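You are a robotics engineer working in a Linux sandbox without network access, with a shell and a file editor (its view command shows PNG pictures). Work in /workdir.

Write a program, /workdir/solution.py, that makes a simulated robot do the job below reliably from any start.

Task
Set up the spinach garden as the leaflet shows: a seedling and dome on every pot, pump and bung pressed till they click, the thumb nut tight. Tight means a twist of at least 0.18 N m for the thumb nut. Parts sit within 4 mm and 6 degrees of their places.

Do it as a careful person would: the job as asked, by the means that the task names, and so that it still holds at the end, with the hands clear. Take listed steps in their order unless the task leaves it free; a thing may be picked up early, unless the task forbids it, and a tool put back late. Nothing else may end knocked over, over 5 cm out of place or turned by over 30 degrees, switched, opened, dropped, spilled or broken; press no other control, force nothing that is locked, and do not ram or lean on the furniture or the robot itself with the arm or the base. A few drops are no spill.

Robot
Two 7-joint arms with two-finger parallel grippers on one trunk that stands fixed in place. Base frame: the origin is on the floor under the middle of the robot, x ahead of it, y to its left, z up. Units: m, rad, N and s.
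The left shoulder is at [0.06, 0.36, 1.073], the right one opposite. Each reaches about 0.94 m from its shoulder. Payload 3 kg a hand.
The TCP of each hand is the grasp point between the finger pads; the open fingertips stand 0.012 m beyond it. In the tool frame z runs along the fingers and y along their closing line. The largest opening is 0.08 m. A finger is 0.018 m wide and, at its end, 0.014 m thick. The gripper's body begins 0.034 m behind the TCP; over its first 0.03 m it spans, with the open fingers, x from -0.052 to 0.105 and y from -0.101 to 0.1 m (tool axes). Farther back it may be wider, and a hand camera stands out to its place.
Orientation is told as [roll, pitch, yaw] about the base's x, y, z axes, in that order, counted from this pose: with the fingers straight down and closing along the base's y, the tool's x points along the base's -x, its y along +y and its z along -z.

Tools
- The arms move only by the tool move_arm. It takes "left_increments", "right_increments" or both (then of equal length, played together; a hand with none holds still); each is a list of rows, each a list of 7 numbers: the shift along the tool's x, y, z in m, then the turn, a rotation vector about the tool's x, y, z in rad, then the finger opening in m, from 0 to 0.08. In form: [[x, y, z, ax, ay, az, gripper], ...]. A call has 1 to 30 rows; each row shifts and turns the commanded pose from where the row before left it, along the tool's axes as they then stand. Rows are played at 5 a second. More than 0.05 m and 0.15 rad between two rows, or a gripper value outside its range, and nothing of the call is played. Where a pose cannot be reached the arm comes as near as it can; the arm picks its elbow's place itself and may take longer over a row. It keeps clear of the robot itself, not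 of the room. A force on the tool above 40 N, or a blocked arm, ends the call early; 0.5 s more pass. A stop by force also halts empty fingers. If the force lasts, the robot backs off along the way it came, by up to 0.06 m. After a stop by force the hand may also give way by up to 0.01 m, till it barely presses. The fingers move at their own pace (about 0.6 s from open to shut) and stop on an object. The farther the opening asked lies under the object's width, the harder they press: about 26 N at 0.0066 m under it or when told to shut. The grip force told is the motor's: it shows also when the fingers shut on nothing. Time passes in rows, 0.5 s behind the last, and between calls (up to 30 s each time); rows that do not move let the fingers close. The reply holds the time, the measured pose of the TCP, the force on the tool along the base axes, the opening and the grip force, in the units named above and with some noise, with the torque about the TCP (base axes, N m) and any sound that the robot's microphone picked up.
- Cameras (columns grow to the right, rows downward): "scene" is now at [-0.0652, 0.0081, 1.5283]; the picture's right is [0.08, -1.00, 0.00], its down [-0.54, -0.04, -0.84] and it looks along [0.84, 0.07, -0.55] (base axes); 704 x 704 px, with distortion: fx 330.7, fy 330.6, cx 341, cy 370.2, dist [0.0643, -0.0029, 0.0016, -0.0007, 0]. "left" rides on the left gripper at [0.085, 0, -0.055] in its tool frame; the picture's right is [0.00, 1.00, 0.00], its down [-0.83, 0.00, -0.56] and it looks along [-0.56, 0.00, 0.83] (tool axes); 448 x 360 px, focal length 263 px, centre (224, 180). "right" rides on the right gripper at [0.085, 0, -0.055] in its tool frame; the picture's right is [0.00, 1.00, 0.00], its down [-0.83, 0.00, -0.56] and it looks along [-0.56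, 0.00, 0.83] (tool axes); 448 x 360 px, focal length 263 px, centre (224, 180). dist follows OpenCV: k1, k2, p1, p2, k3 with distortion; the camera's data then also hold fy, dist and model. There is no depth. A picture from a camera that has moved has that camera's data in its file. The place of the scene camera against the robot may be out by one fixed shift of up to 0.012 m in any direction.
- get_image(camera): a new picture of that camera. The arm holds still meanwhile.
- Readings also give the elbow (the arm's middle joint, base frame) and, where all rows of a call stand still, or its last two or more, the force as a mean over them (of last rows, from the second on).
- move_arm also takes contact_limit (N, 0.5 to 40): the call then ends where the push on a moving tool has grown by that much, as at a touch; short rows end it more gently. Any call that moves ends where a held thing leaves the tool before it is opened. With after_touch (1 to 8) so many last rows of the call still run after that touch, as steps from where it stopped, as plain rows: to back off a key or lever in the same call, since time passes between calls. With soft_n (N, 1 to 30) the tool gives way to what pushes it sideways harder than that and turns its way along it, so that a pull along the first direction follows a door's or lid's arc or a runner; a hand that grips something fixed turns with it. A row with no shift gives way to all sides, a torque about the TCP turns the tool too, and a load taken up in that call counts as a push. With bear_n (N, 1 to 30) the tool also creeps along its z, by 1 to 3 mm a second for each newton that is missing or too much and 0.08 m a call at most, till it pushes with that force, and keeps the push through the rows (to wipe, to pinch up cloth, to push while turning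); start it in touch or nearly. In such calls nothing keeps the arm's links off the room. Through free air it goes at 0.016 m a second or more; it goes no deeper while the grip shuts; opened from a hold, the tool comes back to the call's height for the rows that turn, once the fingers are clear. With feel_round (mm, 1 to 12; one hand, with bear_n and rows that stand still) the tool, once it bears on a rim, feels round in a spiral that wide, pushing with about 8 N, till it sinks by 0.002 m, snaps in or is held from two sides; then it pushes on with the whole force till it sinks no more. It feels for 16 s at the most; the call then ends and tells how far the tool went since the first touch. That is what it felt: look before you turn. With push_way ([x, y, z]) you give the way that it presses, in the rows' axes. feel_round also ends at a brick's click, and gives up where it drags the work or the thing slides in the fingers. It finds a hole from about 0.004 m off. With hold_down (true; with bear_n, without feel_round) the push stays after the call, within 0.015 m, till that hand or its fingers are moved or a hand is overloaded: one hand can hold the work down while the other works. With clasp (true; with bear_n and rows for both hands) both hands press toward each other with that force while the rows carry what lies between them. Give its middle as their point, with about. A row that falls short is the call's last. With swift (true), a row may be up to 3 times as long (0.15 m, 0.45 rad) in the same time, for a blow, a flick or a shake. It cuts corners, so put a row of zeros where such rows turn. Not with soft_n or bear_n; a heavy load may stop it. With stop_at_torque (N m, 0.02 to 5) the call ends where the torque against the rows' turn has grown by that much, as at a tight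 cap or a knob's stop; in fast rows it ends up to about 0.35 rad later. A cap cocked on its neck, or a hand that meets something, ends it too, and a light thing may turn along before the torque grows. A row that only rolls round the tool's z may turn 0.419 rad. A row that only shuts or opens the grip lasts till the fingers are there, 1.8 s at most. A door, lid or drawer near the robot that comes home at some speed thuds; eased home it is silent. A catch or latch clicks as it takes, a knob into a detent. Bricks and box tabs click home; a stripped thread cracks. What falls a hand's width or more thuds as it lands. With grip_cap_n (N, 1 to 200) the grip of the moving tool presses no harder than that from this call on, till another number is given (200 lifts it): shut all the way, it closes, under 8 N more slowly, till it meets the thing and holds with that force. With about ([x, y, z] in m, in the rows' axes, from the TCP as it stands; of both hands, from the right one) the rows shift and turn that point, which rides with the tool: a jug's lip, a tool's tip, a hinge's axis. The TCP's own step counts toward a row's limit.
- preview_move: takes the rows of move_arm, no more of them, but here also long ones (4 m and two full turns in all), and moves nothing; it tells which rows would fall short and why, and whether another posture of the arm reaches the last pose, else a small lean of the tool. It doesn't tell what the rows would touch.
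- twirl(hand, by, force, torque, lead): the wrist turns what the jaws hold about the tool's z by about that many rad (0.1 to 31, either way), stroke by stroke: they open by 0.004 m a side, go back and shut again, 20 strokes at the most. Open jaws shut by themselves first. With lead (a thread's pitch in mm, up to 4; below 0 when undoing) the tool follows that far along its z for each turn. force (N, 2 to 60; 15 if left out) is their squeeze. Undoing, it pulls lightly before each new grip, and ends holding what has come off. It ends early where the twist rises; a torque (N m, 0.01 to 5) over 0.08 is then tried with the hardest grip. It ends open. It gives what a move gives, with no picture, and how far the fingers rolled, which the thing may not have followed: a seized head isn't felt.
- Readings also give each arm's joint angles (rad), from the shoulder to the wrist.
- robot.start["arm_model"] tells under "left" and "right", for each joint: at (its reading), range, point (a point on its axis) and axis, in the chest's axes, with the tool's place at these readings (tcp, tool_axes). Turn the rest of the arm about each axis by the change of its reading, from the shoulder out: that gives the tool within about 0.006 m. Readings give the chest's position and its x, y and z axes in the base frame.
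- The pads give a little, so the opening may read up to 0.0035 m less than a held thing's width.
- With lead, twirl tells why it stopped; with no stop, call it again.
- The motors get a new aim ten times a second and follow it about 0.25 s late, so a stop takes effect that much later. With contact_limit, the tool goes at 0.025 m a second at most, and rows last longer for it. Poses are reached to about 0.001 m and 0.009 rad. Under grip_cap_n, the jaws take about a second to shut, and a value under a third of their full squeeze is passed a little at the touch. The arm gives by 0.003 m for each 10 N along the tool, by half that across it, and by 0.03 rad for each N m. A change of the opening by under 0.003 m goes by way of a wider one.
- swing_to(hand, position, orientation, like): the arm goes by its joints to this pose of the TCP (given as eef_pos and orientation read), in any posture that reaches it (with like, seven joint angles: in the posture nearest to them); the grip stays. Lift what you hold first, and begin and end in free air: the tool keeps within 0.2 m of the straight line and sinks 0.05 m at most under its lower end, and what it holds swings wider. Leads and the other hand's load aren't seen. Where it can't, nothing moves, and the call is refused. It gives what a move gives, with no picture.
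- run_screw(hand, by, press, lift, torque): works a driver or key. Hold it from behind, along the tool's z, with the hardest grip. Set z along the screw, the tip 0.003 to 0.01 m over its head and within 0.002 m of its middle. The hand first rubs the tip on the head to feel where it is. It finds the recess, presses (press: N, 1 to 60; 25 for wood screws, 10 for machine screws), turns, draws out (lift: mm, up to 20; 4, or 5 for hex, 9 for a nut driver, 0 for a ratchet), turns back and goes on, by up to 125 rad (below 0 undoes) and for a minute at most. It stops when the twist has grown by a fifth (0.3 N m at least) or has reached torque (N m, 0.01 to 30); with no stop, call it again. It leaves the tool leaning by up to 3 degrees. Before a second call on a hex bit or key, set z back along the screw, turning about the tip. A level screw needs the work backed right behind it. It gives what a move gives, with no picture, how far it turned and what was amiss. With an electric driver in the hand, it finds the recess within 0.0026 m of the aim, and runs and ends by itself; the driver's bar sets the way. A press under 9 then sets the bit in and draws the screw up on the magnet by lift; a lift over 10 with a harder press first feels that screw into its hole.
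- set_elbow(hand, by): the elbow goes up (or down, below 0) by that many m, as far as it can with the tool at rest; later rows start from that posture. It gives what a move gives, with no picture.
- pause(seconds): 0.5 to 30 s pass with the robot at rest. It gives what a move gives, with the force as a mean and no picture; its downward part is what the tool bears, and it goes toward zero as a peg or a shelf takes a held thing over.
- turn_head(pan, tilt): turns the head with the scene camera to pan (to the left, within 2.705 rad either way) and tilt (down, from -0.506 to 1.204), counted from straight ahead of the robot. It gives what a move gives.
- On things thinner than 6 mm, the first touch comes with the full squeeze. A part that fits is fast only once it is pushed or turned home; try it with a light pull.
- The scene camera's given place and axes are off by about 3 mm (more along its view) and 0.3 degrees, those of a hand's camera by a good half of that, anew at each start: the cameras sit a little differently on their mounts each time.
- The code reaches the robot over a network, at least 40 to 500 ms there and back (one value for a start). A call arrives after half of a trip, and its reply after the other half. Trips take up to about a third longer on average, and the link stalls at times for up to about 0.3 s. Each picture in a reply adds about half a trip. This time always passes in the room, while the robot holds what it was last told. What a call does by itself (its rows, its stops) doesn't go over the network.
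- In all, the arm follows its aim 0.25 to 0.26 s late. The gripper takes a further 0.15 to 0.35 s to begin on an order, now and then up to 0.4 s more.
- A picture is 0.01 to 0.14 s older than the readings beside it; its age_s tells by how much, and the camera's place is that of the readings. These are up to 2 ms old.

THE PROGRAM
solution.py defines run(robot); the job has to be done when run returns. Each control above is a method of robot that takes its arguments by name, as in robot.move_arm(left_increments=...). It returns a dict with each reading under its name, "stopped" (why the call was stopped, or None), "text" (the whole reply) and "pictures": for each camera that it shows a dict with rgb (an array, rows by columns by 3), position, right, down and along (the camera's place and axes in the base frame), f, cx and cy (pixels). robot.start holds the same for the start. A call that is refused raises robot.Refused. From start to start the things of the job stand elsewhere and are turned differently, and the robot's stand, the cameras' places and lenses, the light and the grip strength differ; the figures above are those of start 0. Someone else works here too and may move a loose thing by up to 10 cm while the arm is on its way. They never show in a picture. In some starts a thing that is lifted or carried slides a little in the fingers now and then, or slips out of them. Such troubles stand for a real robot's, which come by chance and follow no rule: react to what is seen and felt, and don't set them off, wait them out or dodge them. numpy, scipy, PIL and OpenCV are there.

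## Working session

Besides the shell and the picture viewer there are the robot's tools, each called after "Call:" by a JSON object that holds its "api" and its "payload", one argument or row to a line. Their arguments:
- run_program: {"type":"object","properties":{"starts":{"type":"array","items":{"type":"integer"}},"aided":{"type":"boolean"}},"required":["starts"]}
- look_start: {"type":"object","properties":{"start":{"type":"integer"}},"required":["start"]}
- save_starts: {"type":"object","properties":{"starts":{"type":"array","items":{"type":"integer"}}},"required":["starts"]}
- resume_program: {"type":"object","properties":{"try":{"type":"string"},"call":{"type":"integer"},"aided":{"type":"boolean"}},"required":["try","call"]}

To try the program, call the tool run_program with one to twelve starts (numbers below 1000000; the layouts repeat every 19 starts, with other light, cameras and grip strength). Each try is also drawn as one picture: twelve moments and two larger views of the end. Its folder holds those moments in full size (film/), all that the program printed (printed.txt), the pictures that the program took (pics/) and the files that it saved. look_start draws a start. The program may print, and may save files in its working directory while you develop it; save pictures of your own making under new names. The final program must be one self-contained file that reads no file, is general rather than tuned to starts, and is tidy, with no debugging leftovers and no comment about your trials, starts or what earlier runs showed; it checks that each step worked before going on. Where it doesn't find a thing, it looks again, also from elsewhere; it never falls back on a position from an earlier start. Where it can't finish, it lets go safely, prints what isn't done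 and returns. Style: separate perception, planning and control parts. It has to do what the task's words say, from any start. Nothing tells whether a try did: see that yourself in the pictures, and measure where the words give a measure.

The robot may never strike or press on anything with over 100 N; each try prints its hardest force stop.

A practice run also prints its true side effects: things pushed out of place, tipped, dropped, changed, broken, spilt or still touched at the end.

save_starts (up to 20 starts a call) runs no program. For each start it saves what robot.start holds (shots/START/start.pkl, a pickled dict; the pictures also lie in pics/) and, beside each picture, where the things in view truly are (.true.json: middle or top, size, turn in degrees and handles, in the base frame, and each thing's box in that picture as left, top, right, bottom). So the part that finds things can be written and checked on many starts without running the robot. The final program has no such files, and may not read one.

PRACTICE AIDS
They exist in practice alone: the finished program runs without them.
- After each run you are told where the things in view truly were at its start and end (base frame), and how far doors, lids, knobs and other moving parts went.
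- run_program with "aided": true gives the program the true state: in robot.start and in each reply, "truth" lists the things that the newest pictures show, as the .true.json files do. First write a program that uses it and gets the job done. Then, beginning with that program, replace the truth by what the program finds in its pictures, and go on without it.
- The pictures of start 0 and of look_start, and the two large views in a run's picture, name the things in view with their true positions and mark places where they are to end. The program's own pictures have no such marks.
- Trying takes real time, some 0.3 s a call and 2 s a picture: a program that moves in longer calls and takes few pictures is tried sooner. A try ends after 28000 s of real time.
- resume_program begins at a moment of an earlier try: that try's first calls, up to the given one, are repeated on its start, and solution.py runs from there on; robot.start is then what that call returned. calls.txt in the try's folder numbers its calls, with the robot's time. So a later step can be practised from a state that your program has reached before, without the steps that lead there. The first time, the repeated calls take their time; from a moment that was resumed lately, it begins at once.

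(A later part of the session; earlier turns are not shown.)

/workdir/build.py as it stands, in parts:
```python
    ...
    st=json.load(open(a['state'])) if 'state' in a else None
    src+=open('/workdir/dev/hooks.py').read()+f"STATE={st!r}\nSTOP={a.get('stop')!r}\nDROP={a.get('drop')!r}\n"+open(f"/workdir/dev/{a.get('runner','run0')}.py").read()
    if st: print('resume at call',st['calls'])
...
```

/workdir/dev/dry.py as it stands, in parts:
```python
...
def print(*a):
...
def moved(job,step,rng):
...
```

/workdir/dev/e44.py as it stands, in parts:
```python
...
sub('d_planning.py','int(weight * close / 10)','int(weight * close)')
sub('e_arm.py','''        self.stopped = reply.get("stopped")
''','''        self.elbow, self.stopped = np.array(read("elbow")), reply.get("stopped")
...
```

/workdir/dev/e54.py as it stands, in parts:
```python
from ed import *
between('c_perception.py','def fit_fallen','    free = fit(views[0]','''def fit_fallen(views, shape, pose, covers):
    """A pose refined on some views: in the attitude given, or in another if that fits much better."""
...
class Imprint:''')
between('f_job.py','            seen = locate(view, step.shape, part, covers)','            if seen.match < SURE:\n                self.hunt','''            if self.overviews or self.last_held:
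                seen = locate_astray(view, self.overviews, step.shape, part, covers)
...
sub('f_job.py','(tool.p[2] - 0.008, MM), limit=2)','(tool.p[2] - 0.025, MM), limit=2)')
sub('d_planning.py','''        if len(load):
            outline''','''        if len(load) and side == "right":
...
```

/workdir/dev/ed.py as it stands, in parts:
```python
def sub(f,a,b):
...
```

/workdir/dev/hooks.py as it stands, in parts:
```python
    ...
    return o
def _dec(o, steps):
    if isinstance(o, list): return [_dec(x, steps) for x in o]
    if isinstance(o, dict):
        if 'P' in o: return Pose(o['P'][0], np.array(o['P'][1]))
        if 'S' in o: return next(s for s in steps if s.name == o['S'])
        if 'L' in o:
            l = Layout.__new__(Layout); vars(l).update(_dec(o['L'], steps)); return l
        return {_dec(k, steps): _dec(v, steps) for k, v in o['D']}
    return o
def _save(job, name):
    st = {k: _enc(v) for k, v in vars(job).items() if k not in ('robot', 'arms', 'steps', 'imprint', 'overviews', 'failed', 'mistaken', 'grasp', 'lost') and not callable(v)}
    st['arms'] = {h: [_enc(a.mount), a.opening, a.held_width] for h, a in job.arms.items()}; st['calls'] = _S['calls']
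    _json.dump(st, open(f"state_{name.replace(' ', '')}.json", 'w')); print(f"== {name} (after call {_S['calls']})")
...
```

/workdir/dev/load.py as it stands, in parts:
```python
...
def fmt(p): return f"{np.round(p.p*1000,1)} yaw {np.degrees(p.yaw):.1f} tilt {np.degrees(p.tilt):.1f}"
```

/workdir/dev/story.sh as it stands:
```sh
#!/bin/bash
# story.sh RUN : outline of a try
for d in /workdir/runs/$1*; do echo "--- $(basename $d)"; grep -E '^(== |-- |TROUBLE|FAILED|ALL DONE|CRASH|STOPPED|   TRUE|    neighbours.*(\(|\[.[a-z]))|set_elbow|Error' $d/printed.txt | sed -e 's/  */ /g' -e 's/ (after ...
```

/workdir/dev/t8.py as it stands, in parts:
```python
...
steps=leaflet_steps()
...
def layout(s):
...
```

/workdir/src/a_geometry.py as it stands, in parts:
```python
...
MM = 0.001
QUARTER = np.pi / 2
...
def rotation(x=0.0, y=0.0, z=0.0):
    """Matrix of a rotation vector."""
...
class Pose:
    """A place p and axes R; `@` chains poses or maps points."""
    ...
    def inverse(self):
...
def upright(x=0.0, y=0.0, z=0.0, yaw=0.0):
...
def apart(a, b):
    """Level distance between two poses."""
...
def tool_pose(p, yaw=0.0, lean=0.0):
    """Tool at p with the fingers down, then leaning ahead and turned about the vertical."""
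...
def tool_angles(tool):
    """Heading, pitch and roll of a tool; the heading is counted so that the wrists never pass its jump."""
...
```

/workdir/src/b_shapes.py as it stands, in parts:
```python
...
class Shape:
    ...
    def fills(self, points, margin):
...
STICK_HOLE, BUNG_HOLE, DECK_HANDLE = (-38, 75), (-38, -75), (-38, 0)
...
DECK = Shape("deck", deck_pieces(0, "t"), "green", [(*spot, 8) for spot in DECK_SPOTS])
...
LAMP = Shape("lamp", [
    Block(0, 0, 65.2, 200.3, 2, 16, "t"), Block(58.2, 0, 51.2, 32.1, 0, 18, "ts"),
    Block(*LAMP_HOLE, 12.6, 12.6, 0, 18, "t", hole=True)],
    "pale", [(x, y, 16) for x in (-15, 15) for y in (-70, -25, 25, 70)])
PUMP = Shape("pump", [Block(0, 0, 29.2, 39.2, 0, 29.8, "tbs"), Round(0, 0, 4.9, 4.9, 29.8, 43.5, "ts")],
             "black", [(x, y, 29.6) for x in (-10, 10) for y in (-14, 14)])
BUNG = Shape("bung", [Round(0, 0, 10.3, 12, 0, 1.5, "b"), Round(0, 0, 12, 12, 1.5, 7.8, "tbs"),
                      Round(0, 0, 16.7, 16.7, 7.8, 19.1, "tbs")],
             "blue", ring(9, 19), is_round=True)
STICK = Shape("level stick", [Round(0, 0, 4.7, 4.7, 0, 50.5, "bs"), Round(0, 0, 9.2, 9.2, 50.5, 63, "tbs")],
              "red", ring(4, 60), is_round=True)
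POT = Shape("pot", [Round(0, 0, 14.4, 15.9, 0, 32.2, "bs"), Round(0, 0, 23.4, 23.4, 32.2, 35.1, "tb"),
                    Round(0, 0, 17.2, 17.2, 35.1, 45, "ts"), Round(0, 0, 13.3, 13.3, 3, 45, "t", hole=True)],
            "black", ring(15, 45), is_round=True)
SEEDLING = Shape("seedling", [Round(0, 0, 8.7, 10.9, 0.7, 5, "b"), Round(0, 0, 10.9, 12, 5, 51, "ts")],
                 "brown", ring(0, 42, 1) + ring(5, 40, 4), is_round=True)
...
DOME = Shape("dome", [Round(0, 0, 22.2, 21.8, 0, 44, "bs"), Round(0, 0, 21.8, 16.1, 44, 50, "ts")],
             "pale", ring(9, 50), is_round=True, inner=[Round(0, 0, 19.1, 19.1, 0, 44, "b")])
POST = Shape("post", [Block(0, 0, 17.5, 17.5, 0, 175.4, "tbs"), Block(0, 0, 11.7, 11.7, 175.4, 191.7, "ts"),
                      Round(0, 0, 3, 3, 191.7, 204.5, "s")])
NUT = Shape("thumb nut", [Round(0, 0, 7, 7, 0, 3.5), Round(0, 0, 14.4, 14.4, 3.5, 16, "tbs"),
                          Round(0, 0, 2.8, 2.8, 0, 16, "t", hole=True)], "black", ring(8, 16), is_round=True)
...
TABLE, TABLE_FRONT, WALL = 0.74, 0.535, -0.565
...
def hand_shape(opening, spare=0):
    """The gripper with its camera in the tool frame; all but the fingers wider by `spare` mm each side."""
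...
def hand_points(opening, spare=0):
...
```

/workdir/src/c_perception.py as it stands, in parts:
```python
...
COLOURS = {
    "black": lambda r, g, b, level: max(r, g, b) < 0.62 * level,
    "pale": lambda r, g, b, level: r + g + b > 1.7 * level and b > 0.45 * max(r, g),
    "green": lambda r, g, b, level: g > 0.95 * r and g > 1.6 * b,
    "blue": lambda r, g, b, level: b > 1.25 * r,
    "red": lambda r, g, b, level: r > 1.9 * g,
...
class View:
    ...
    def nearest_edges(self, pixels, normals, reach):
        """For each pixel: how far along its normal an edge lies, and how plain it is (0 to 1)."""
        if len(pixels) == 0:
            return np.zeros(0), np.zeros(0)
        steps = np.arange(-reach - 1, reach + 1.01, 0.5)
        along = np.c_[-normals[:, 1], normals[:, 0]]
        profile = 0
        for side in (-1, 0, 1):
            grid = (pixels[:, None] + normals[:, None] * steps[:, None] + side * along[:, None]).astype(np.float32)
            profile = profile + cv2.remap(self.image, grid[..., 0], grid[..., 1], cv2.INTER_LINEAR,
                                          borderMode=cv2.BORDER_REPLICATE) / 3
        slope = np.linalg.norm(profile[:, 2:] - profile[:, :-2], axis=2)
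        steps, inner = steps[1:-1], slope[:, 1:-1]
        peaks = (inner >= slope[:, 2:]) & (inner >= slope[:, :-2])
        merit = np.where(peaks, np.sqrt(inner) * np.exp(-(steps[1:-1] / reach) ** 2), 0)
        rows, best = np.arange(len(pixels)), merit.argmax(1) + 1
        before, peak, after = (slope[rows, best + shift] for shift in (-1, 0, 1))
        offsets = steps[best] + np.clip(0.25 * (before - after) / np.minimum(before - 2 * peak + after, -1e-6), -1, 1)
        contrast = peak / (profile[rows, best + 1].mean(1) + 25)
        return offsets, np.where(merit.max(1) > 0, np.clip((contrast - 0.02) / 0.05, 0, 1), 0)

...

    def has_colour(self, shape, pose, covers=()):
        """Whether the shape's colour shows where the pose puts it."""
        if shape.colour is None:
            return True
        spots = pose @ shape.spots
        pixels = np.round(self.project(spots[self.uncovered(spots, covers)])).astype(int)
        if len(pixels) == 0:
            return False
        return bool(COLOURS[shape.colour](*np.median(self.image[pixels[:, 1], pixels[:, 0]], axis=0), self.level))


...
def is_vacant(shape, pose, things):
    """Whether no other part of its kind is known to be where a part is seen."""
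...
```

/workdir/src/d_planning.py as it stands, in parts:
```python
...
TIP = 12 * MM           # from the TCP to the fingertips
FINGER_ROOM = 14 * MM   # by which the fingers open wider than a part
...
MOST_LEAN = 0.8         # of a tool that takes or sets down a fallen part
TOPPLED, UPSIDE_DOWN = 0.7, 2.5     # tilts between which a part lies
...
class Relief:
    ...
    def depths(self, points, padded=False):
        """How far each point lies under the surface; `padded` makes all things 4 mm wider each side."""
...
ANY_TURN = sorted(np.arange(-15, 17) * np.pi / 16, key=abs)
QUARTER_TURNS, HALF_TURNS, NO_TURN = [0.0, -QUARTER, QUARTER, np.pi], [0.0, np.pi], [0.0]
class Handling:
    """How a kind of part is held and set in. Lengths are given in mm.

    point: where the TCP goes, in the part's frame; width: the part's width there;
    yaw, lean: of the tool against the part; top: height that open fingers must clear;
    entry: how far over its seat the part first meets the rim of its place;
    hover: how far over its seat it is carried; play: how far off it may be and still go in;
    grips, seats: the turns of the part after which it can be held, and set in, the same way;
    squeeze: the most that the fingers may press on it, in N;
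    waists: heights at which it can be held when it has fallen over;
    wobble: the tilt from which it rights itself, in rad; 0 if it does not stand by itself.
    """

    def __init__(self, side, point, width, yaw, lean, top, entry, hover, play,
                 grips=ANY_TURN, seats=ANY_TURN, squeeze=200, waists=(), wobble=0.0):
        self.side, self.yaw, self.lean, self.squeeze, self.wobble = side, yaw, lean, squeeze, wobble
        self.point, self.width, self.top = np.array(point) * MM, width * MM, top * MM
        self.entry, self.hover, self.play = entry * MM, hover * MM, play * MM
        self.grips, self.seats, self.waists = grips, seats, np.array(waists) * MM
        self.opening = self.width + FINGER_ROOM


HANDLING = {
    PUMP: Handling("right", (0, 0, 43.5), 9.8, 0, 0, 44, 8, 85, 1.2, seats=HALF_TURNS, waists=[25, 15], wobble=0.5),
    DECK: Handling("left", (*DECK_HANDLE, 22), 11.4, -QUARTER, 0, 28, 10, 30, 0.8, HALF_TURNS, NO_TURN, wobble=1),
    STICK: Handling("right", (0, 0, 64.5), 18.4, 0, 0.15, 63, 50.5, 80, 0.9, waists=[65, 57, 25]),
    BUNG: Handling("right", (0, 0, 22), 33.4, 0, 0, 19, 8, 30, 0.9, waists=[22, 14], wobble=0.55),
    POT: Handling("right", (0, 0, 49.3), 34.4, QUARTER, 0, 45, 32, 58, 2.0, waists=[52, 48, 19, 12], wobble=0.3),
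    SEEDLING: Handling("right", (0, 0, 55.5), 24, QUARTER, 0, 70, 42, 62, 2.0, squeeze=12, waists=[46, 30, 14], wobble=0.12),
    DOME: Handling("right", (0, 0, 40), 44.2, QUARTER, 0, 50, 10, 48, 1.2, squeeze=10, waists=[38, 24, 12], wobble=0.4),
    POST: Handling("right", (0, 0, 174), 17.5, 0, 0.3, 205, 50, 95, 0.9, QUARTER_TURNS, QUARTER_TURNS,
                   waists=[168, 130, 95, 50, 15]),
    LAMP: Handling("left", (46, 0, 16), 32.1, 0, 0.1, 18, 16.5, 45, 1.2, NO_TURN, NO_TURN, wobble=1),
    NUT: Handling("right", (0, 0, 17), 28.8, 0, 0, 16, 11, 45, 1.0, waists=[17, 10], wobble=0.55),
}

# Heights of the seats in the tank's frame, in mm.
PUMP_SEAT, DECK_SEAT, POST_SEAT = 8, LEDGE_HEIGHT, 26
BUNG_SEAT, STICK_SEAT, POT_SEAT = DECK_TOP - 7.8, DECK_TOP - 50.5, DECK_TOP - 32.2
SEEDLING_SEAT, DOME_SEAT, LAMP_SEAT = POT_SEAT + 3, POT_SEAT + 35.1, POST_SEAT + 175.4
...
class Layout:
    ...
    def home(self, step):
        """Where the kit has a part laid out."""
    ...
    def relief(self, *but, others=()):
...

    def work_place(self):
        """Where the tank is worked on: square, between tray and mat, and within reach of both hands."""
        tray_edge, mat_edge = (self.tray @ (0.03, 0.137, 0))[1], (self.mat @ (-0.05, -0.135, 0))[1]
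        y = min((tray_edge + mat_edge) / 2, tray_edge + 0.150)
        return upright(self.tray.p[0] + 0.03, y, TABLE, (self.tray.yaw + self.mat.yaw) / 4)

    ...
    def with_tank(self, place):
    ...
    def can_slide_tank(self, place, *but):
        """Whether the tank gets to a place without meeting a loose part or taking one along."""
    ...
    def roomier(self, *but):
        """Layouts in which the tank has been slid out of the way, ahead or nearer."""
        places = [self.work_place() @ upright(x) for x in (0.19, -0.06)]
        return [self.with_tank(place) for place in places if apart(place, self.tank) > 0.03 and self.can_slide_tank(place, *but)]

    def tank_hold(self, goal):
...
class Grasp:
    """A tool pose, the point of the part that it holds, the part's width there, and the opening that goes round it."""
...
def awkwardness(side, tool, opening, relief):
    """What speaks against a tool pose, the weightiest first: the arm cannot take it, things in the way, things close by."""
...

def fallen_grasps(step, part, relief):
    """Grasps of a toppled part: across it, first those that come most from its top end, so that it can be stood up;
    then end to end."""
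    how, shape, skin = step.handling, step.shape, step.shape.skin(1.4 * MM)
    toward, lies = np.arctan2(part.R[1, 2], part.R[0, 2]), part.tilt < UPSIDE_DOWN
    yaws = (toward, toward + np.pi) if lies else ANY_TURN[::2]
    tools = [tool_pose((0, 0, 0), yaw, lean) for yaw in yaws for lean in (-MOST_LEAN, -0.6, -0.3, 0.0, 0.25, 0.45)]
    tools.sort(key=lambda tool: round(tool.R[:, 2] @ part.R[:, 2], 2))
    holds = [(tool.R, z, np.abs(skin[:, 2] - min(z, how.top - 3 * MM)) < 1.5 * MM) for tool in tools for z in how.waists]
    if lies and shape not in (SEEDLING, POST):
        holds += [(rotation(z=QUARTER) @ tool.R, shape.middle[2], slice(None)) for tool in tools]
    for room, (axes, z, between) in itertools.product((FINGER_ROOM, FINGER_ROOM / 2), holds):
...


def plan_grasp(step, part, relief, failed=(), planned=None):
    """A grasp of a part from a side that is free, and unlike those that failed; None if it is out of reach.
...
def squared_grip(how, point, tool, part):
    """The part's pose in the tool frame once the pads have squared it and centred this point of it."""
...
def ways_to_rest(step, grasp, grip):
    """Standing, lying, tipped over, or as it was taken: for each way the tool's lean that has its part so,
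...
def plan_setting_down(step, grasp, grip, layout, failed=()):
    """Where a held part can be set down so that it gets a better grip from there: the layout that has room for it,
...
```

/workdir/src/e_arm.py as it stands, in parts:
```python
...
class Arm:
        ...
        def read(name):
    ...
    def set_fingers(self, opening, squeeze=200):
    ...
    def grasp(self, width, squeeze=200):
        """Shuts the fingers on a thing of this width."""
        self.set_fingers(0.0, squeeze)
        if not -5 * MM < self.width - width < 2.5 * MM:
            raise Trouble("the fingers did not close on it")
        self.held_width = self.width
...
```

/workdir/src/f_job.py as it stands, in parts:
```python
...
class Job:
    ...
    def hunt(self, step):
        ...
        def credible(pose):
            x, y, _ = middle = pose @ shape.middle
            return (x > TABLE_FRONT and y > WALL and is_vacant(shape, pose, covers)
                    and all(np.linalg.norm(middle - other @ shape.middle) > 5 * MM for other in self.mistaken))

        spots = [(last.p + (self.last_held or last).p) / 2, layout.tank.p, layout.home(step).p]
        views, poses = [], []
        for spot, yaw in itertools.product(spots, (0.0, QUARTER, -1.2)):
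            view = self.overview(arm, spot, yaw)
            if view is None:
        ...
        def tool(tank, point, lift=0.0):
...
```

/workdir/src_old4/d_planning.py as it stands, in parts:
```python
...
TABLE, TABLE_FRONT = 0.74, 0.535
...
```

View /workdir/tmp/a.png

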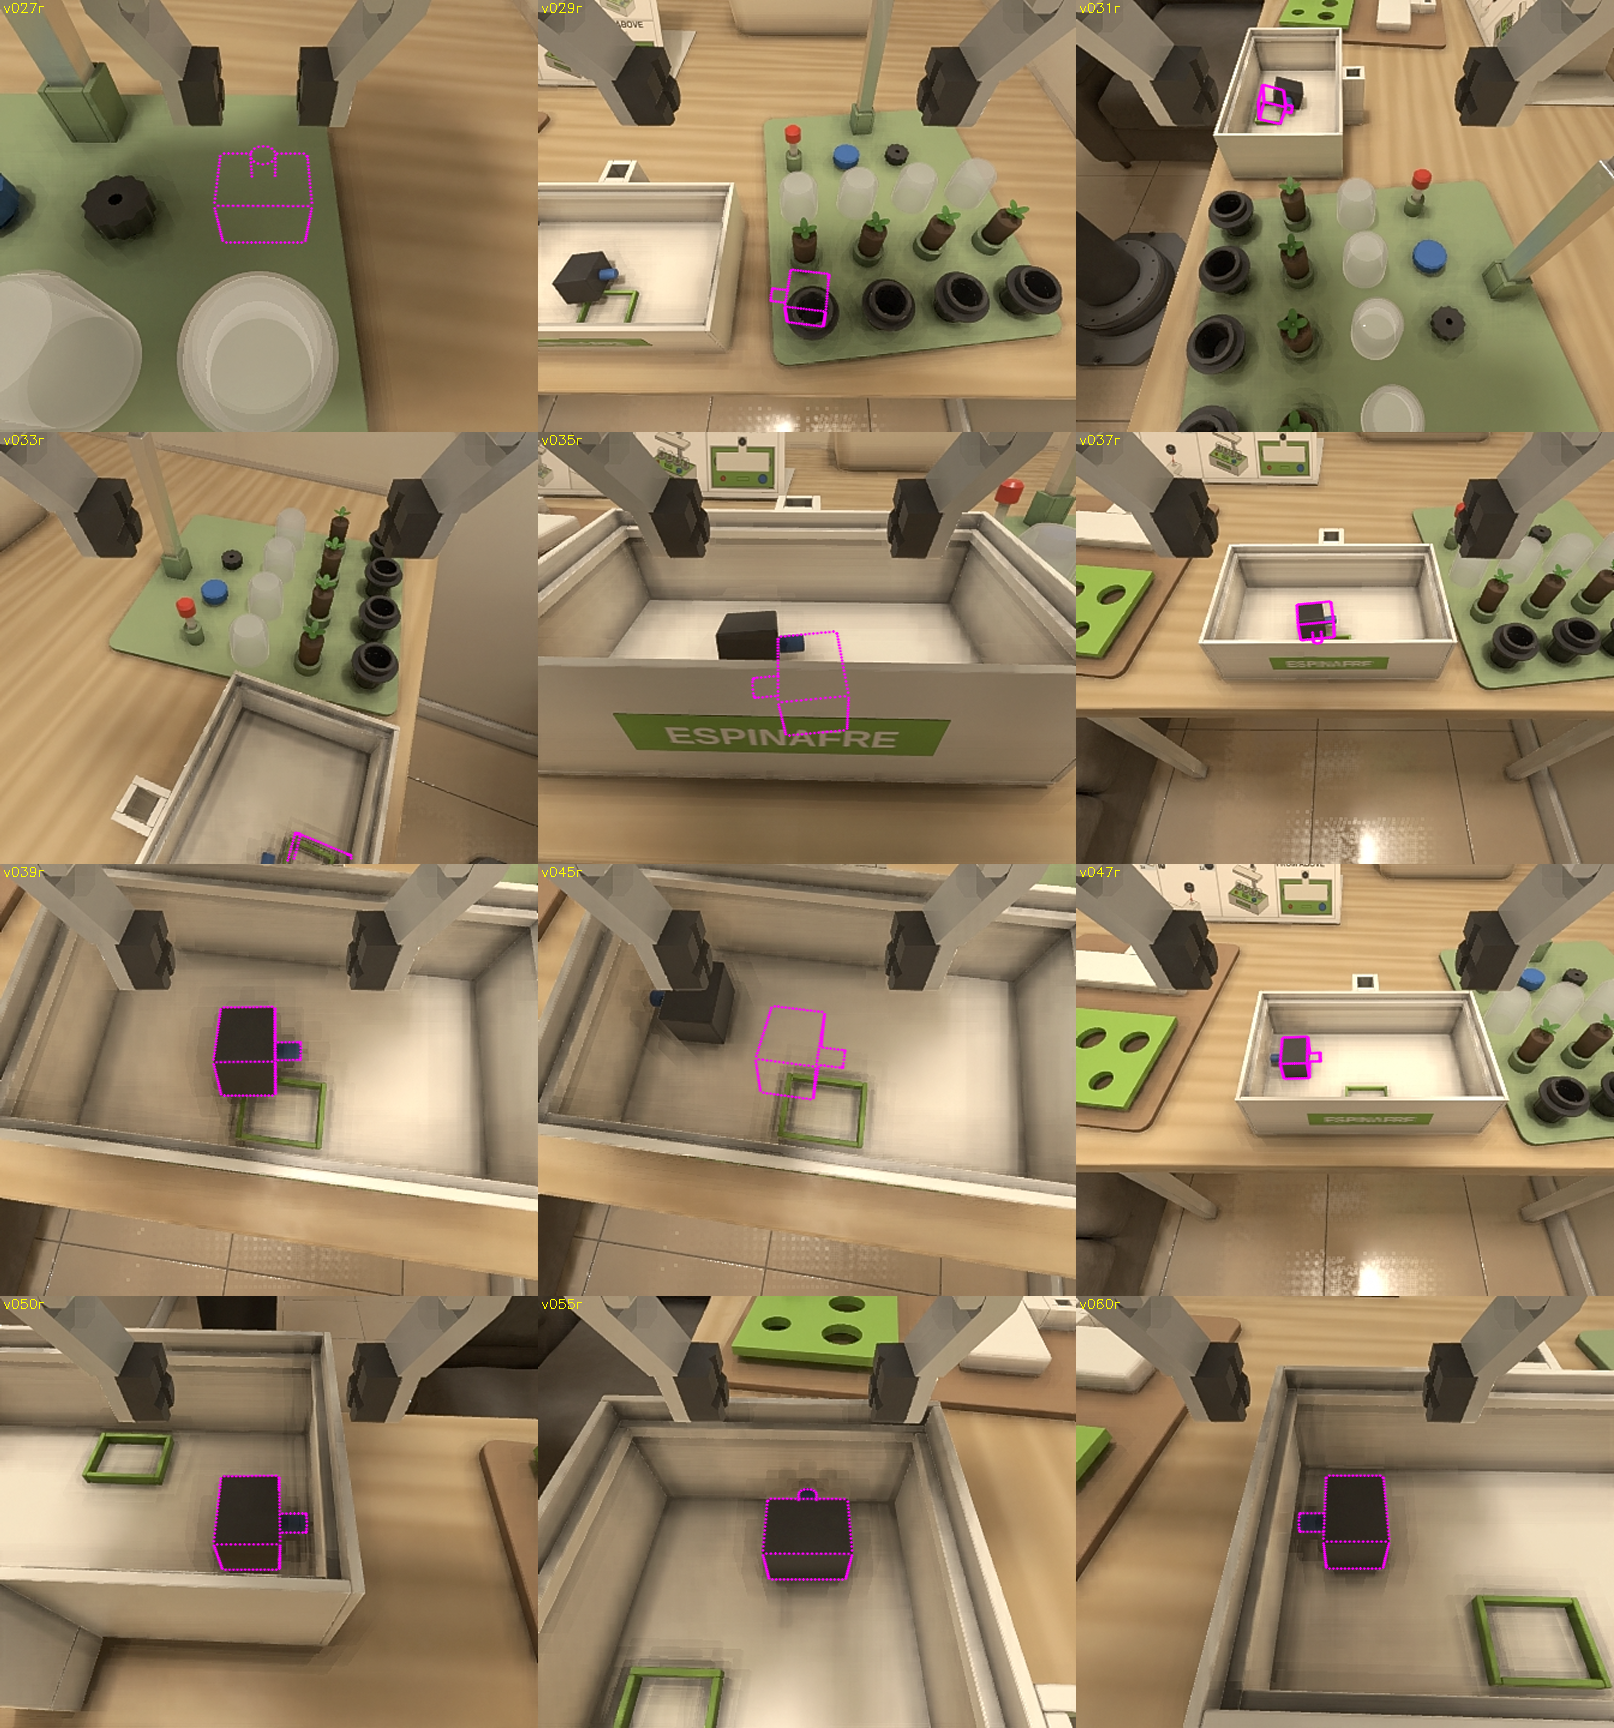

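```bash
cd /workdir/dev; cat ed.py; cat t14.py; cat cov.sh; cat load.py | head -30; bash story.sh 041_start7 170 | tail -22; bash story.sh 041_start4 170 | tail -22
```

```text
def sub(f,a,b):
    f='/workdir/src/'+f; s=open(f).read(); assert s.count(a)==1,(f,s.count(a),a); open(f,'w').write(s.replace(a,b))
def between(f,a,b,new):
    f='/workdir/src/'+f; s=open(f).read(); i=s.index(a); j=s.index(b,i) if b else len(s); open(f,'w').write(s[:i]+new+s[j:])
# coverage of fallen-part recovery (geometry only)
from t8 import *
import collections,warnings; warnings.simplefilter('ignore')
rng=np.random.default_rng(int(sys.argv[1])); N=int(sys.argv[2]); res=collections.Counter(); bad=[]
names=sys.argv[3].split(',') if sys.argv[3:] else None
def state(n,s):
    lay=layout(n)
    for o in steps[:steps.index(s)]: del lay.loose[o]; lay.fitted.append(o)
    return lay
def sample(lay,s,R):
    h=s.handling; part=lay.loose[s]; G=plan_grasp(s,part,R); grip=squared_grip(h,G.point,G.tool,part)
    seat,_=plan_seating(h,lay.tank@s.seat,grip,G.opening,R)
    way=plan_way(h.side,G.tool.moved(z=.015),seat.moved(z=h.hover)@grip.inverse(),G.opening,grip@s.shape.skin(4*MM),R,TABLE+TRAY_LEVEL+h.top+TIP+3*MM)
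    P=np.array([w@grip.p for w in way]); L=np.r_[0,np.cumsum(np.linalg.norm(np.diff(P,axis=0),axis=1))]
    for _ in range(3000):
        u=rng.random()*L[-1]; p0=np.array([np.interp(u,L,P[:,k]) for k in range(3)]); H=max(0,-R.depths(p0[None])[0])
        topple=1 if s.shape in (STICK,POST) else .8 if s.shape is SEEDLING else .1 if H<.025 else .6
        kind='up' if rng.random()>topple else 'down' if s.shape in (POT,DOME,BUNG,NUT) and rng.random()<(.5 if s.shape in (BUNG,NUT) else .1) else 'lying'
        att=np.eye(3) if kind=='up' else rotation(y=np.pi) if kind=='down' else rotation(x=QUARTER) if s.shape is PUMP and rng.random()<.5 else rotation(y=lying_tilt(s.shape))
        for _ in range(30):
            p=p0+rng.normal(0,.008+.3*H+.012*(kind!='up'),3); A=rotation(z=rng.uniform(-np.pi,np.pi) if kind!='up' else rng.normal(0,.3))@att
            pose=Pose(p-A@s.shape.middle,A).at_height(TABLE); pts=pose@s.shape.skin(3*MM); d=R.depths(pts); pose=pose.moved(z=d.max()); pts[:,2]+=d.max()
            low=pts[pts[:,2]<pts[:,2].min()+2*MM]
            if (R.depths(low)>-3*MM).mean()>.8 and min(abs(pts[:,2].min()-TABLE-k*MM) for k in (0,8,74))<1.5*MM and p[0]>.55 and R.depths(pose@s.shape.middle[None])[0]>-(pose@s.shape.middle)[2]+pts[:,2].min()-9*MM: return pose,kind
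def solve(lay,s,R):
    h=s.handling; log=[]; W=lay.with_tank(lay.tank); RW=R
    def blocked(L):
        R=L.relief(s); G=plan_grasp(s,L.loose[s],R)
        return (1e6 if G is None else awkwardness(h.side,G.tool,G.opening,R)[1]),G,R
    for k in range(5):
        part=lay.loose[s]; b,G,R=blocked(lay)
        if b:
            for L in lay.roomier():
                b2,G2,R2=blocked(L)
                if b2<b/2: b,G,R,lay=b2,G2,R2,L; log.append(f"T{L.tank.p[0]:.2f}"); break
        if G is None: return 'unreachable',log
        grip=squared_grip(h,G.point,G.tool,part); log.append(f"g{np.round(tool_angles(G.tool)[:2],1)}z{G.point[2]*1000:.0f}")
        if b:
            d=R.depths(G.tool@arm_points(h.side,G.tool,G.opening)).max(); q=np.abs(lay.tank.inverse()@part@s.shape.middle)
            R2=Relief([(sh,p) for sh,p in lay.things(s) if apart(p,lay.tank)>.125 and sh is not GARDEN or sh is BARE_TRAY]); G2=plan_grasp(s,part,R2)
            if d>=3*MM: return ('inside' if q[0]<.07 and q[1]<.12 else 'tank' if G2 and not awkwardness(h.side,G2.tool,G2.opening,R2)[1] else 'parts'),log+[f"{d*1000:.0f}mm"]
        if plan_seating(h,W.tank@s.seat,grip,G.opening,RW)[1]: return f'ok{k}',log
        try: L,pl,rest=plan_setting_down(s,G,grip,lay)
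        except Trouble: return 'noroom',log
        if L is not lay: log.append(f"T{L.tank.p[0]:.2f}")
        lay=L
        log.append(f"s{np.round(tool_angles(pl@grip.inverse())[:2],1)}t{rest.tilt:.1f}@{np.round((W.tank.inverse()@rest@s.shape.middle)[:2]*100).astype(int)}"); lay.loose[s]=rest
    return 'loop',log
if __name__=='__main__':
  for i in range(N):
    c=[s for s in steps if s.shape not in (DECK,LAMP) and (not names or s.shape.name in names)]; c=c+[x for x in c if x.shape is PUMP]*3; s=c[i%len(c)]; n=int(rng.integers(19)); lay=state(n,s); R=lay.relief(s)
    pose,kind=sample(lay,s,R)
    lay.loose[s]=pose; t=time.time(); r,log=solve(lay,s,R); res[s.shape.name,r]+=1
    print(s.shape.name.split()[-1],r,n,s.number,kind,np.round((lay.tank.inverse()@pose@s.shape.middle)*1000),round(np.arctan2(pose.R[1,2],pose.R[0,2]),1),*log,f"{time.time()-t:.0f}s",flush=True)
#!/bin/bash
# cov.sh N [names]
cd /workdir/dev; (timeout 560 python3 t14.py 1 $1 $2 > ../tmp/c1.txt &  timeout 560 python3 t14.py 2 $1 $2 > ../tmp/c2.txt; wait); sort ../tmp/c1.txt ../tmp/c2.txt > ../tmp/c.txt
awk '{c[$1" "$2]++; k[$1]; t++; if($2~/^ok/) g++} END{for(p in k){s=p":"; n=asorti(c,o); for(i=1;i<=n;i++){split(o[i],a," "); if(a[1]==p) s=s" "a[2]"="c[o[i]]}; print s}; print g"/"t}' ../tmp/c.txt 2>/dev/null || cut -d' ' -f1,2 ../tmp/c.txt | uniq -c | awk '{s[$2]=s[$2]" "$3"="$1; t+=$1; if($3~/^ok/) g+=$1} END{for(p in s) print p":"s[p]; print g"/"t}'
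import glob,json,pickle,time,os
for _f in sorted(glob.glob('/workdir/src/*.py')): exec(compile(open(_f).read(),_f,'exec'))
np.set_printoptions(suppress=True,linewidth=200)
def pic(path):
    d=json.load(open(path+'.json')); d['rgb']=cv2.imread(path+'.png')[:,:,::-1].copy(); return d
def mp(d): return Pose(d[:3],rotation(*d[3:]))
def draw(view,items,scale=1.5,gain=1.2):
    rgb=(255*(view.rgb/255.)**(1/gain)).astype(np.uint8)
    im=cv2.resize(rgb[:,:,::-1],None,fx=scale,fy=scale,interpolation=cv2.INTER_CUBIC)
    for sh,pose in items:
        P,_,_=visible_outline(view,sh,pose)
        for p in (view.project(P)+.5)*scale-.5: cv2.circle(im,tuple(int(a*16) for a in p),12,(255,0,255),-1,cv2.LINE_AA,4)
    return np.ascontiguousarray(im[::-1,::-1])
def grid(L,cols,out):
    L=list(L)
    while len(L)%cols: L.append(L[0]*0)
    cv2.imwrite(out,np.vstack([np.hstack(L[i:i+cols]) for i in range(0,len(L),cols)]))
def fmt(p): return f"{np.round(p.p*1000,1)} yaw {np.degrees(p.yaw):.1f} tilt {np.degrees(p.tilt):.1f}"
-- hover #175 [0. 0. 0.] z 14 w 33.9 part [ 795. -187. 767.1] y0.0 t180.0 [False, 32, 43]
-- set_down #183
TROUBLE bung there is no room to set it down
-- set_down #184
TROUBLE bung there is no room to set it down
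-- set_down #185
TROUBLE bung there is no room to set it down
-- set_down #186
TROUBLE bung there is no room to set it down
-- set_down #187
TROUBLE bung there is no room to set it down
-- set_down #188
TROUBLE bung there is no room to set it down
-- set_down #189
TROUBLE bung there is no room to set it down
-- set_down #190
TROUBLE bung there is no room to set it down
-- set_down #191
TROUBLE bung there is no room to set it down
FAILED File "solution.py", line 1603, in set_down
 TRUE filler bung [0.795, -0.187, 0.934] 50.0 180
-- set_down #195
-- set_down #109
== review #113
-- hover #113 [1.57 0. 0. ] z 44 w 9.8 part [ 811.4 -423.2 748. ] y90.0 t0.0 [False, 0, 0]
-- move_tank #120 [638.4 -34.3 740. ] y0.3 t0.0
TROUBLE pump the tank is not to be seen
-- set_down #124
== review #128
-- hover #128 [1.57 0. 0. ] z 44 w 9.8 part [ 811.4 -423.2 748. ] y89.9 t0.0 [False, 0, 0]
-- move_tank #135 [638.4 -34.3 740. ] y0.3 t0.0
TROUBLE pump the tank is not to be seen
-- set_down #139
== review #143
-- hover #143 [ 1.57 -0. -0. ] z 44 w 9.8 part [ 811.4 -423.2 748. ] y90.0 t0.0 [False, 0, 0]
-- move_tank #150 [638.4 -34.3 740. ] y0.3 t0.0
TROUBLE pump the tank is not to be seen
-- set_down #154
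== review #158
-- hover #158 [1.57 0. 0. ] z 44 w 9.8 part [ 811.4 -423.2 748. ] y89.9 t0.0 [False, 0, 0]
-- move_tank #165 [638.4 -34.3 740. ] y0.3 t0.0
TROUBLE pump the tank is not to be seen
FAILED ayout.work_place())
-- set_down #172
```

```bash
cd /workdir/dev; cat t8.py | head -20; cat > t20.py <<'E'
from t8 import *
import re
src=open('hooks.py').read()
exec(src[src.index('def _dec'):src.index('def _save')])
def restore(f): return _dec(json.load(open(f))['layout'],steps)
if __name__=='__main__':
    lay=restore('/workdir/runs/041_start7/state_bung.json'); s=steps[3]
    print('tank',fmt(lay.tank),'tray',fmt(lay.tray),[ (o.name,fmt(p)) for o,p in lay.loose.items() if apart(p,lay.home(o))>.003])
    part=Pose((.795,-.187,.7671),rotation(y=np.pi)); lay.loose[s]=part
    print([fmt(l.tank) for l in lay.roomier()],[fmt(l.tank) for l in lay.roomier(s)])
    R=lay.relief(s); G=plan_grasp(s,part,R); print(tool_angles(G.tool),G.tool.p,awkwardness('right',G.tool,G.opening,R))
    grip=squared_grip(s.handling,G.point,G.tool,part); print(list(ways_to_rest(s,G,grip)))
    t=time.time()
    try: L,pl,rest=plan_setting_down(s,G,grip,lay); print(fmt(L.tank),fmt(pl),fmt(rest),tool_angles(pl@grip.inverse()))
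    except Trouble as e: print(e)
    print(time.time()-t)
E
python3 t20.py; grep -n "neighbours\|TRUE" ../runs/041_start7/printed.txt | tail -12 | cut -c1-200
```

```text
from load import *
import sys
steps=leaflet_steps()
LAY={}
if os.path.exists('lay.pkl'): LAY=pickle.load(open('lay.pkl','rb'))
else:
  for s in range(19):
    st=pickle.load(open(f'/workdir/shots/{s}/start.pkl','rb')); V={h:View(st['pictures'][h],.08,mount_from_fingers(st['pictures'][h],.08) or Pose()) for h in ('left','right')}
    P=[search(V[h],sh,g,.18,t)[0] for sh,h,g,t in ((TANK,"left",upright(.8,0,TABLE),.6),(TRAY,"right",upright(.66,-.3,.748),.3),(DECK,"left",upright(.72,.3,.756),.35))]
    LAY[s]=[(p.pose.p,p.pose.R,p.match,p.in_view) for p in P]
  pickle.dump(LAY,open('lay.pkl','wb'))
def layout(s):
    lay=Layout(steps,*[Pose(p,R) for p,R,_,_ in LAY[s]]); lay.tank=lay.work_place(); return lay
if __name__=='__main__':
 for n in range(19):
  lay=layout(n); out=[]
  for s in steps:
    h=s.handling; part=lay.loose[s]; R=lay.relief(s); g=plan_grasp(s,part,R); G=g; g=G.tool; grip=squared_grip(h,G.point,g,part)
    seat,ok=plan_seating(h,lay.tank@s.seat,grip,G.opening,R); tool=seat@grip.inverse()
    a=awkwardness(h.side,g,G.opening,R)[:2]; t1=wrap(heading(g)-part.yaw-h.yaw); t2=wrap(seat.yaw-lay.tank.yaw)
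tank [640.3 -17.  740. ] yaw 0.5 tilt 0.0 tray [ 615.3 -305.1  748. ] yaw 0.9 tilt 0.0 []
['[835.3 -15.5 740. ] yaw 0.6 tilt 0.0', '[585.3 -18.3 740. ] yaw 0.6 tilt 0.0'] ['[835.3 -15.5 740. ] yaw 0.6 tilt 0.0', '[585.3 -18.3 740. ] yaw 0.6 tilt 0.0']
[0. 0. 0.] [ 0.795  -0.187   0.7596] [False, 32, 43]
[(3.141592653589793, []), (np.float64(1.5707963267948966), []), (np.float64(1.5707963267948966), [np.float64(0.7707963267948965)]), (np.float64(-0.0), [np.float64(0.0)])]
there is no room to set it down
0.5442566871643066
48:    neighbours [] lost []
182:   TRUE planting deck [0.647, 0.149, 0.812] -77.0 24
188:   TRUE planting deck [0.647, 0.149, 0.812] -77.0 24
190:    neighbours [] lost []
193:   TRUE planting deck [0.647, 0.149, 0.812] -77.0 24
195:    neighbours [] lost []
212:   TRUE planting deck [0.647, 0.149, 0.812] -77.0 24
220:   TRUE planting deck [0.647, 0.149, 0.812] -77.0 24
303:    neighbours [] lost []
367:   TRUE filler bung [0.795, -0.187, 0.934] 50.0 180
```

```bash
cd /workdir/dev; cp -r ../src ../src_old5; cat > e55.py <<'E'
from ed import *
# fingers that close on something unexpected open again at once
sub('e_arm.py','''        """Shuts the fingers on a thing of this width."""
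        self.set_fingers(0.0, squeeze)
        if not -5 * MM < self.width - width < 2.5 * MM:
''','''        """Shuts the fingers on a thing of this width; on anything else they open again."""
        opening = self.opening
        self.set_fingers(0.0, squeeze)
        if not -5 * MM < self.width - width < 2.5 * MM:
            self.set_fingers(opening)
''')
between('d_planning.py','def fallen_grasps','def plan_grasp','''def closes_on(points, width):
    """Whether the pads would close to this width on a part, given by points in the tool frame."""
    pinched = points[(np.abs(points[:, 0]) < 8 * MM) & (points[:, 2] < TIP - 3 * MM)]
    return (len(pinched) > 0 and np.ptp(pinched[:, 1]) > width - 3 * MM
            and not hand_shape(round(width + 2 * MM, 3)).fills(points[::3], 0).any())


def fallen_grasps(step, part, relief):
    """Grasps of a toppled part: across it, first those that come most from its top end, so that it can be stood up;
    then end to end."""
    how, shape, skin = step.handling, step.shape, step.shape.skin(1.4 * MM)
    toward, lies = np.arctan2(part.R[1, 2], part.R[0, 2]), part.tilt < UPSIDE_DOWN
    yaws = (toward, toward + np.pi) if lies else ANY_TURN[::2]
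    tools = [tool_pose((0, 0, 0), yaw, lean) for yaw in yaws for lean in (-MOST_LEAN, -0.6, -0.3, 0.0, 0.25, 0.45)]
    tools.sort(key=lambda tool: round(tool.R[:, 2] @ part.R[:, 2], 2))
    holds = [(tool.R, z, np.abs(skin[:, 2] - min(z, how.top - 3 * MM)) < 1.5 * MM) for tool in tools for z in how.waists]
    holds += [(rotation(z=QUARTER) @ tool.R, end / 2, skin[:, 2] <= end) for tool in tools for end in how.ends if lies]
    for room, (axes, z, between) in itertools.product((FINGER_ROOM, FINGER_ROOM / 2), holds):
        point = np.array([0, 0, z])
        tool, waist = Pose(part @ point, axes), (skin[between] - point) @ part.R.T
        width, flank = np.ptp(waist @ axes[:, 1]) + 0.5 * MM, 0 if shape.is_round else np.abs(waist[:, 2]).max()
        rise = relief.depths(tool @ hand_points(width + room)).max() + 1.5 * MM
        tool = tool.moved(z=np.clip(rise, 0, flank + 6.5 * MM))
        if closes_on(tool.inverse() @ part @ skin, width):
            yield Grasp(tool, point, width, room)


''')
sub('d_planning.py','''    waists: heights at which it can be held when it has fallen over;
''','''    waists: heights at which it can be held when it has fallen over; ends: those up to which it can be held lengthwise;
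''')
sub('d_planning.py','squeeze=200, waists=(), wobble=0.0):','squeeze=200, waists=(), ends=(), wobble=0.0):')
sub('d_planning.py','''        self.grips, self.seats, self.waists = grips, seats, np.array(waists) * MM
''','''        self.grips, self.seats, self.waists, self.ends = grips, seats, np.array(waists) * MM, np.array(ends) * MM
''')
between('d_planning.py','HANDLING = {','# Heights of the seats','''HANDLING = {
    PUMP: Handling("right", (0, 0, 43.5), 9.8, 0, 0, 44, 8, 85, 1.2, seats=HALF_TURNS,
                   waists=[25, 15], ends=[44, 30], wobble=0.5),
    DECK: Handling("left", (*DECK_HANDLE, 22), 11.4, -QUARTER, 0, 28, 10, 30, 0.8, HALF_TURNS, NO_TURN, wobble=1),
    STICK: Handling("right", (0, 0, 64.5), 18.4, 0, 0.15, 63, 50.5, 80, 0.9, waists=[65, 57, 25], ends=[63.5]),
    BUNG: Handling("right", (0, 0, 22), 33.4, 0, 0, 19, 8, 30, 0.9, waists=[22, 14, 9], ends=[19.5], wobble=0.55),
    POT: Handling("right", (0, 0, 49.3), 34.4, QUARTER, 0, 45, 32, 58, 2.0, waists=[52, 48, 19, 12], ends=[45.5], wobble=0.3),
    SEEDLING: Handling("right", (0, 0, 55.5), 24, QUARTER, 0, 70, 42, 62, 2.0, squeeze=12, waists=[46, 30, 14], wobble=0.12),
    DOME: Handling("right", (0, 0, 40), 44.2, QUARTER, 0, 50, 10, 48, 1.2, squeeze=10,
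                   waists=[38, 24, 12], ends=[50.5], wobble=0.4),
    POST: Handling("right", (0, 0, 174), 17.5, 0, 0.3, 205, 50, 95, 0.9, QUARTER_TURNS, QUARTER_TURNS,
                   waists=[168, 130, 95, 50, 15]),
    LAMP: Handling("left", (46, 0, 16), 32.1, 0, 0.1, 18, 16.5, 45, 1.2, NO_TURN, NO_TURN, wobble=1),
    NUT: Handling("right", (0, 0, 17), 28.8, 0, 0, 16, 11, 45, 1.0, waists=[17, 10, 5], ends=[16.5], wobble=0.55),
}

''')
sub('d_planning.py','''        """Layouts in which the tank has been slid out of the way, ahead or nearer."""
        places = [self.work_place() @ upright(x) for x in (0.19, -0.06)]
        return [self.with_tank(place) for place in places if apart(place, self.tank) > 0.03 and self.can_slide_tank(place, *but)]
''','''        """Layouts in which the tank has been slid out of the way: ahead, or up to the table's edge."""
        work = self.work_place()
        places = [work @ upright(0.19), work.moved(x=TABLE_FRONT + 0.08 - work.p[0])]
        return [self.with_tank(place) for place in places if apart(place, self.tank) > 0.02 and self.can_slide_tank(place, *but)]
''')
sub('c_perception.py','''    def has_colour(self, shape, pose, covers=()):
        """Whether the shape's colour shows where the pose puts it."""
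''','''    def has_colour(self, shape, pose, covers=(), hidden=False):
        """Whether the shape's colour shows where the pose puts it; `hidden` is the answer if that is out of sight."""
''')
sub('c_perception.py','''        if len(pixels) == 0:
            return False
        return bool(COLOURS''','''        if len(pixels) == 0:
            return hidden
        return bool(COLOURS''')
sub('f_job.py','''            return (x > TABLE_FRONT and y > WALL and is_vacant(shape, pose, covers)
''','''            return (x > TABLE_FRONT and y > WALL and is_vacant(shape, pose, covers)
                    and 2 * sum(view.has_colour(shape, pose, covers, hidden=True) for view in views) > len(views)
''')
sub('f_job.py','''        spots = [(last.p + (self.last_held or last).p) / 2, layout.tank.p, layout.home(step).p]
        views, poses = [], []
        for spot, yaw in itertools.product(spots, (0.0, QUARTER, -1.2)):
''','''        views, poses = [], []
        for spot, yaw in itertools.product(layout.spots_to_search(step, self.last_held), (0.0, QUARTER, -1.2)):
''')
sub('d_planning.py','''    def work_place(self):''','''    def spots_to_search(self, step, hand):
        """Where to look for a part that has gone astray, given where the hand was when it was missed."""
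        last, spots = self.loose[step].p, []
        lost = last if hand is None else hand.p
        for spot in (lost + np.clip((last - lost) / 2, -0.04, 0.04), last, self.tank.p, self.home(step).p):
            if all(np.hypot(*(spot - other)[:2]) > 0.08 for other in spots):
                spots.append(spot)
        return spots

    def work_place(self):''')
E
python3 e55.py && python3 t20.py && python3 - <<'E'
from t8 import *
print([round(layout(n).tank.p[0],3) for n in range(19)])
E
bash cov.sh 30 pump,bung,"thumb nut"; grep -v " ok" ../tmp/c.txt | cut -c1-150
```

```text
tank [640.3 -17.  740. ] yaw 0.5 tilt 0.0 tray [ 615.3 -305.1  748. ] yaw 0.9 tilt 0.0 []
['[835.3 -15.5 740. ] yaw 0.6 tilt 0.0', '[615.  -17.7 740. ] yaw 0.6 tilt 0.0'] ['[835.3 -15.5 740. ] yaw 0.6 tilt 0.0', '[615.  -17.7 740. ] yaw 0.6 tilt 0.0']
[2.74889357 0.         0.        ] [ 0.795  -0.187   0.7646] [False, 0, 0]
[(-3.141592653589793, []), (np.float64(-1.5707963267948966), []), (np.float64(-1.5707963267948966), [np.float64(-0.7707963267948965)]), (np.float64(-0.0), [np.float64(0.0)])]
[835.3 -15.5 740. ] yaw 0.6 tilt 0.0 [635.3 -11.1 765.3] yaw -112.5 tilt 135.8 [635.3  -8.2 756.7] yaw -112.5 tilt 90.0 [1.57079633 0.77079633 0.        ]
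0.1996469497680664
[np.float64(0.636), np.float64(0.642), np.float64(0.643), np.float64(0.651), np.float64(0.638), np.float64(0.643), np.float64(0.648), np.float64(0.645), np.float64(0.638), np.float64(0.642), np.float64(0.645), np.float64(0.633), np.float64(0.648), np.float64(0.65), np.float64(0.649), np.float64(0.635), np.float64(0.646), np.float64(0.647), np.float64(0.644)]
bung: ok0=5 ok2=6 unreachable=1
pump: inside=1 ok0=14 ok1=7 ok2=22 parts=4
54/60
bung unreachable 8 0 up [ 267. -175.   18.] 0.0 1s
pump inside 0 0 lying [ 32. -87.  27.] -2.3 g[2.4 0.3]z15 21mm 0s
pump parts 11 0 up [ 204. -271.   30.] 0.0 g[1.3 0. ]z44 154mm 0s
pump parts 14 0 lying [ 215. -327.   28.] 0.0 g[3.1 0.3]z15 91mm 1s
pump parts 2 0 lying [ 140. -206.   28.] 0.5 g[0.5 0. ]z25 14mm 1s
pump parts 8 0 up [ 207. -331.   30.] 0.0 g[ 0.1 -0. ]z44 47mm 1s
```

```bash
cd /workdir; python3 build.py dev && python3 -c "import runpy;runpy.run_path('solution.py')" && cd dev && timeout 500 python3 dry.py 0,1 0 | tail -5 | cut -c1-200
```

```text
2076 lines
Traceback (most recent call last):
  File "/workdir/dev/dry.py", line 72, in <module>
    for n in range(int(lo),int(hi or lo)+1):
                   ~~~^^^^
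ValueError: invalid literal for int() with base 10: '0,1'
```

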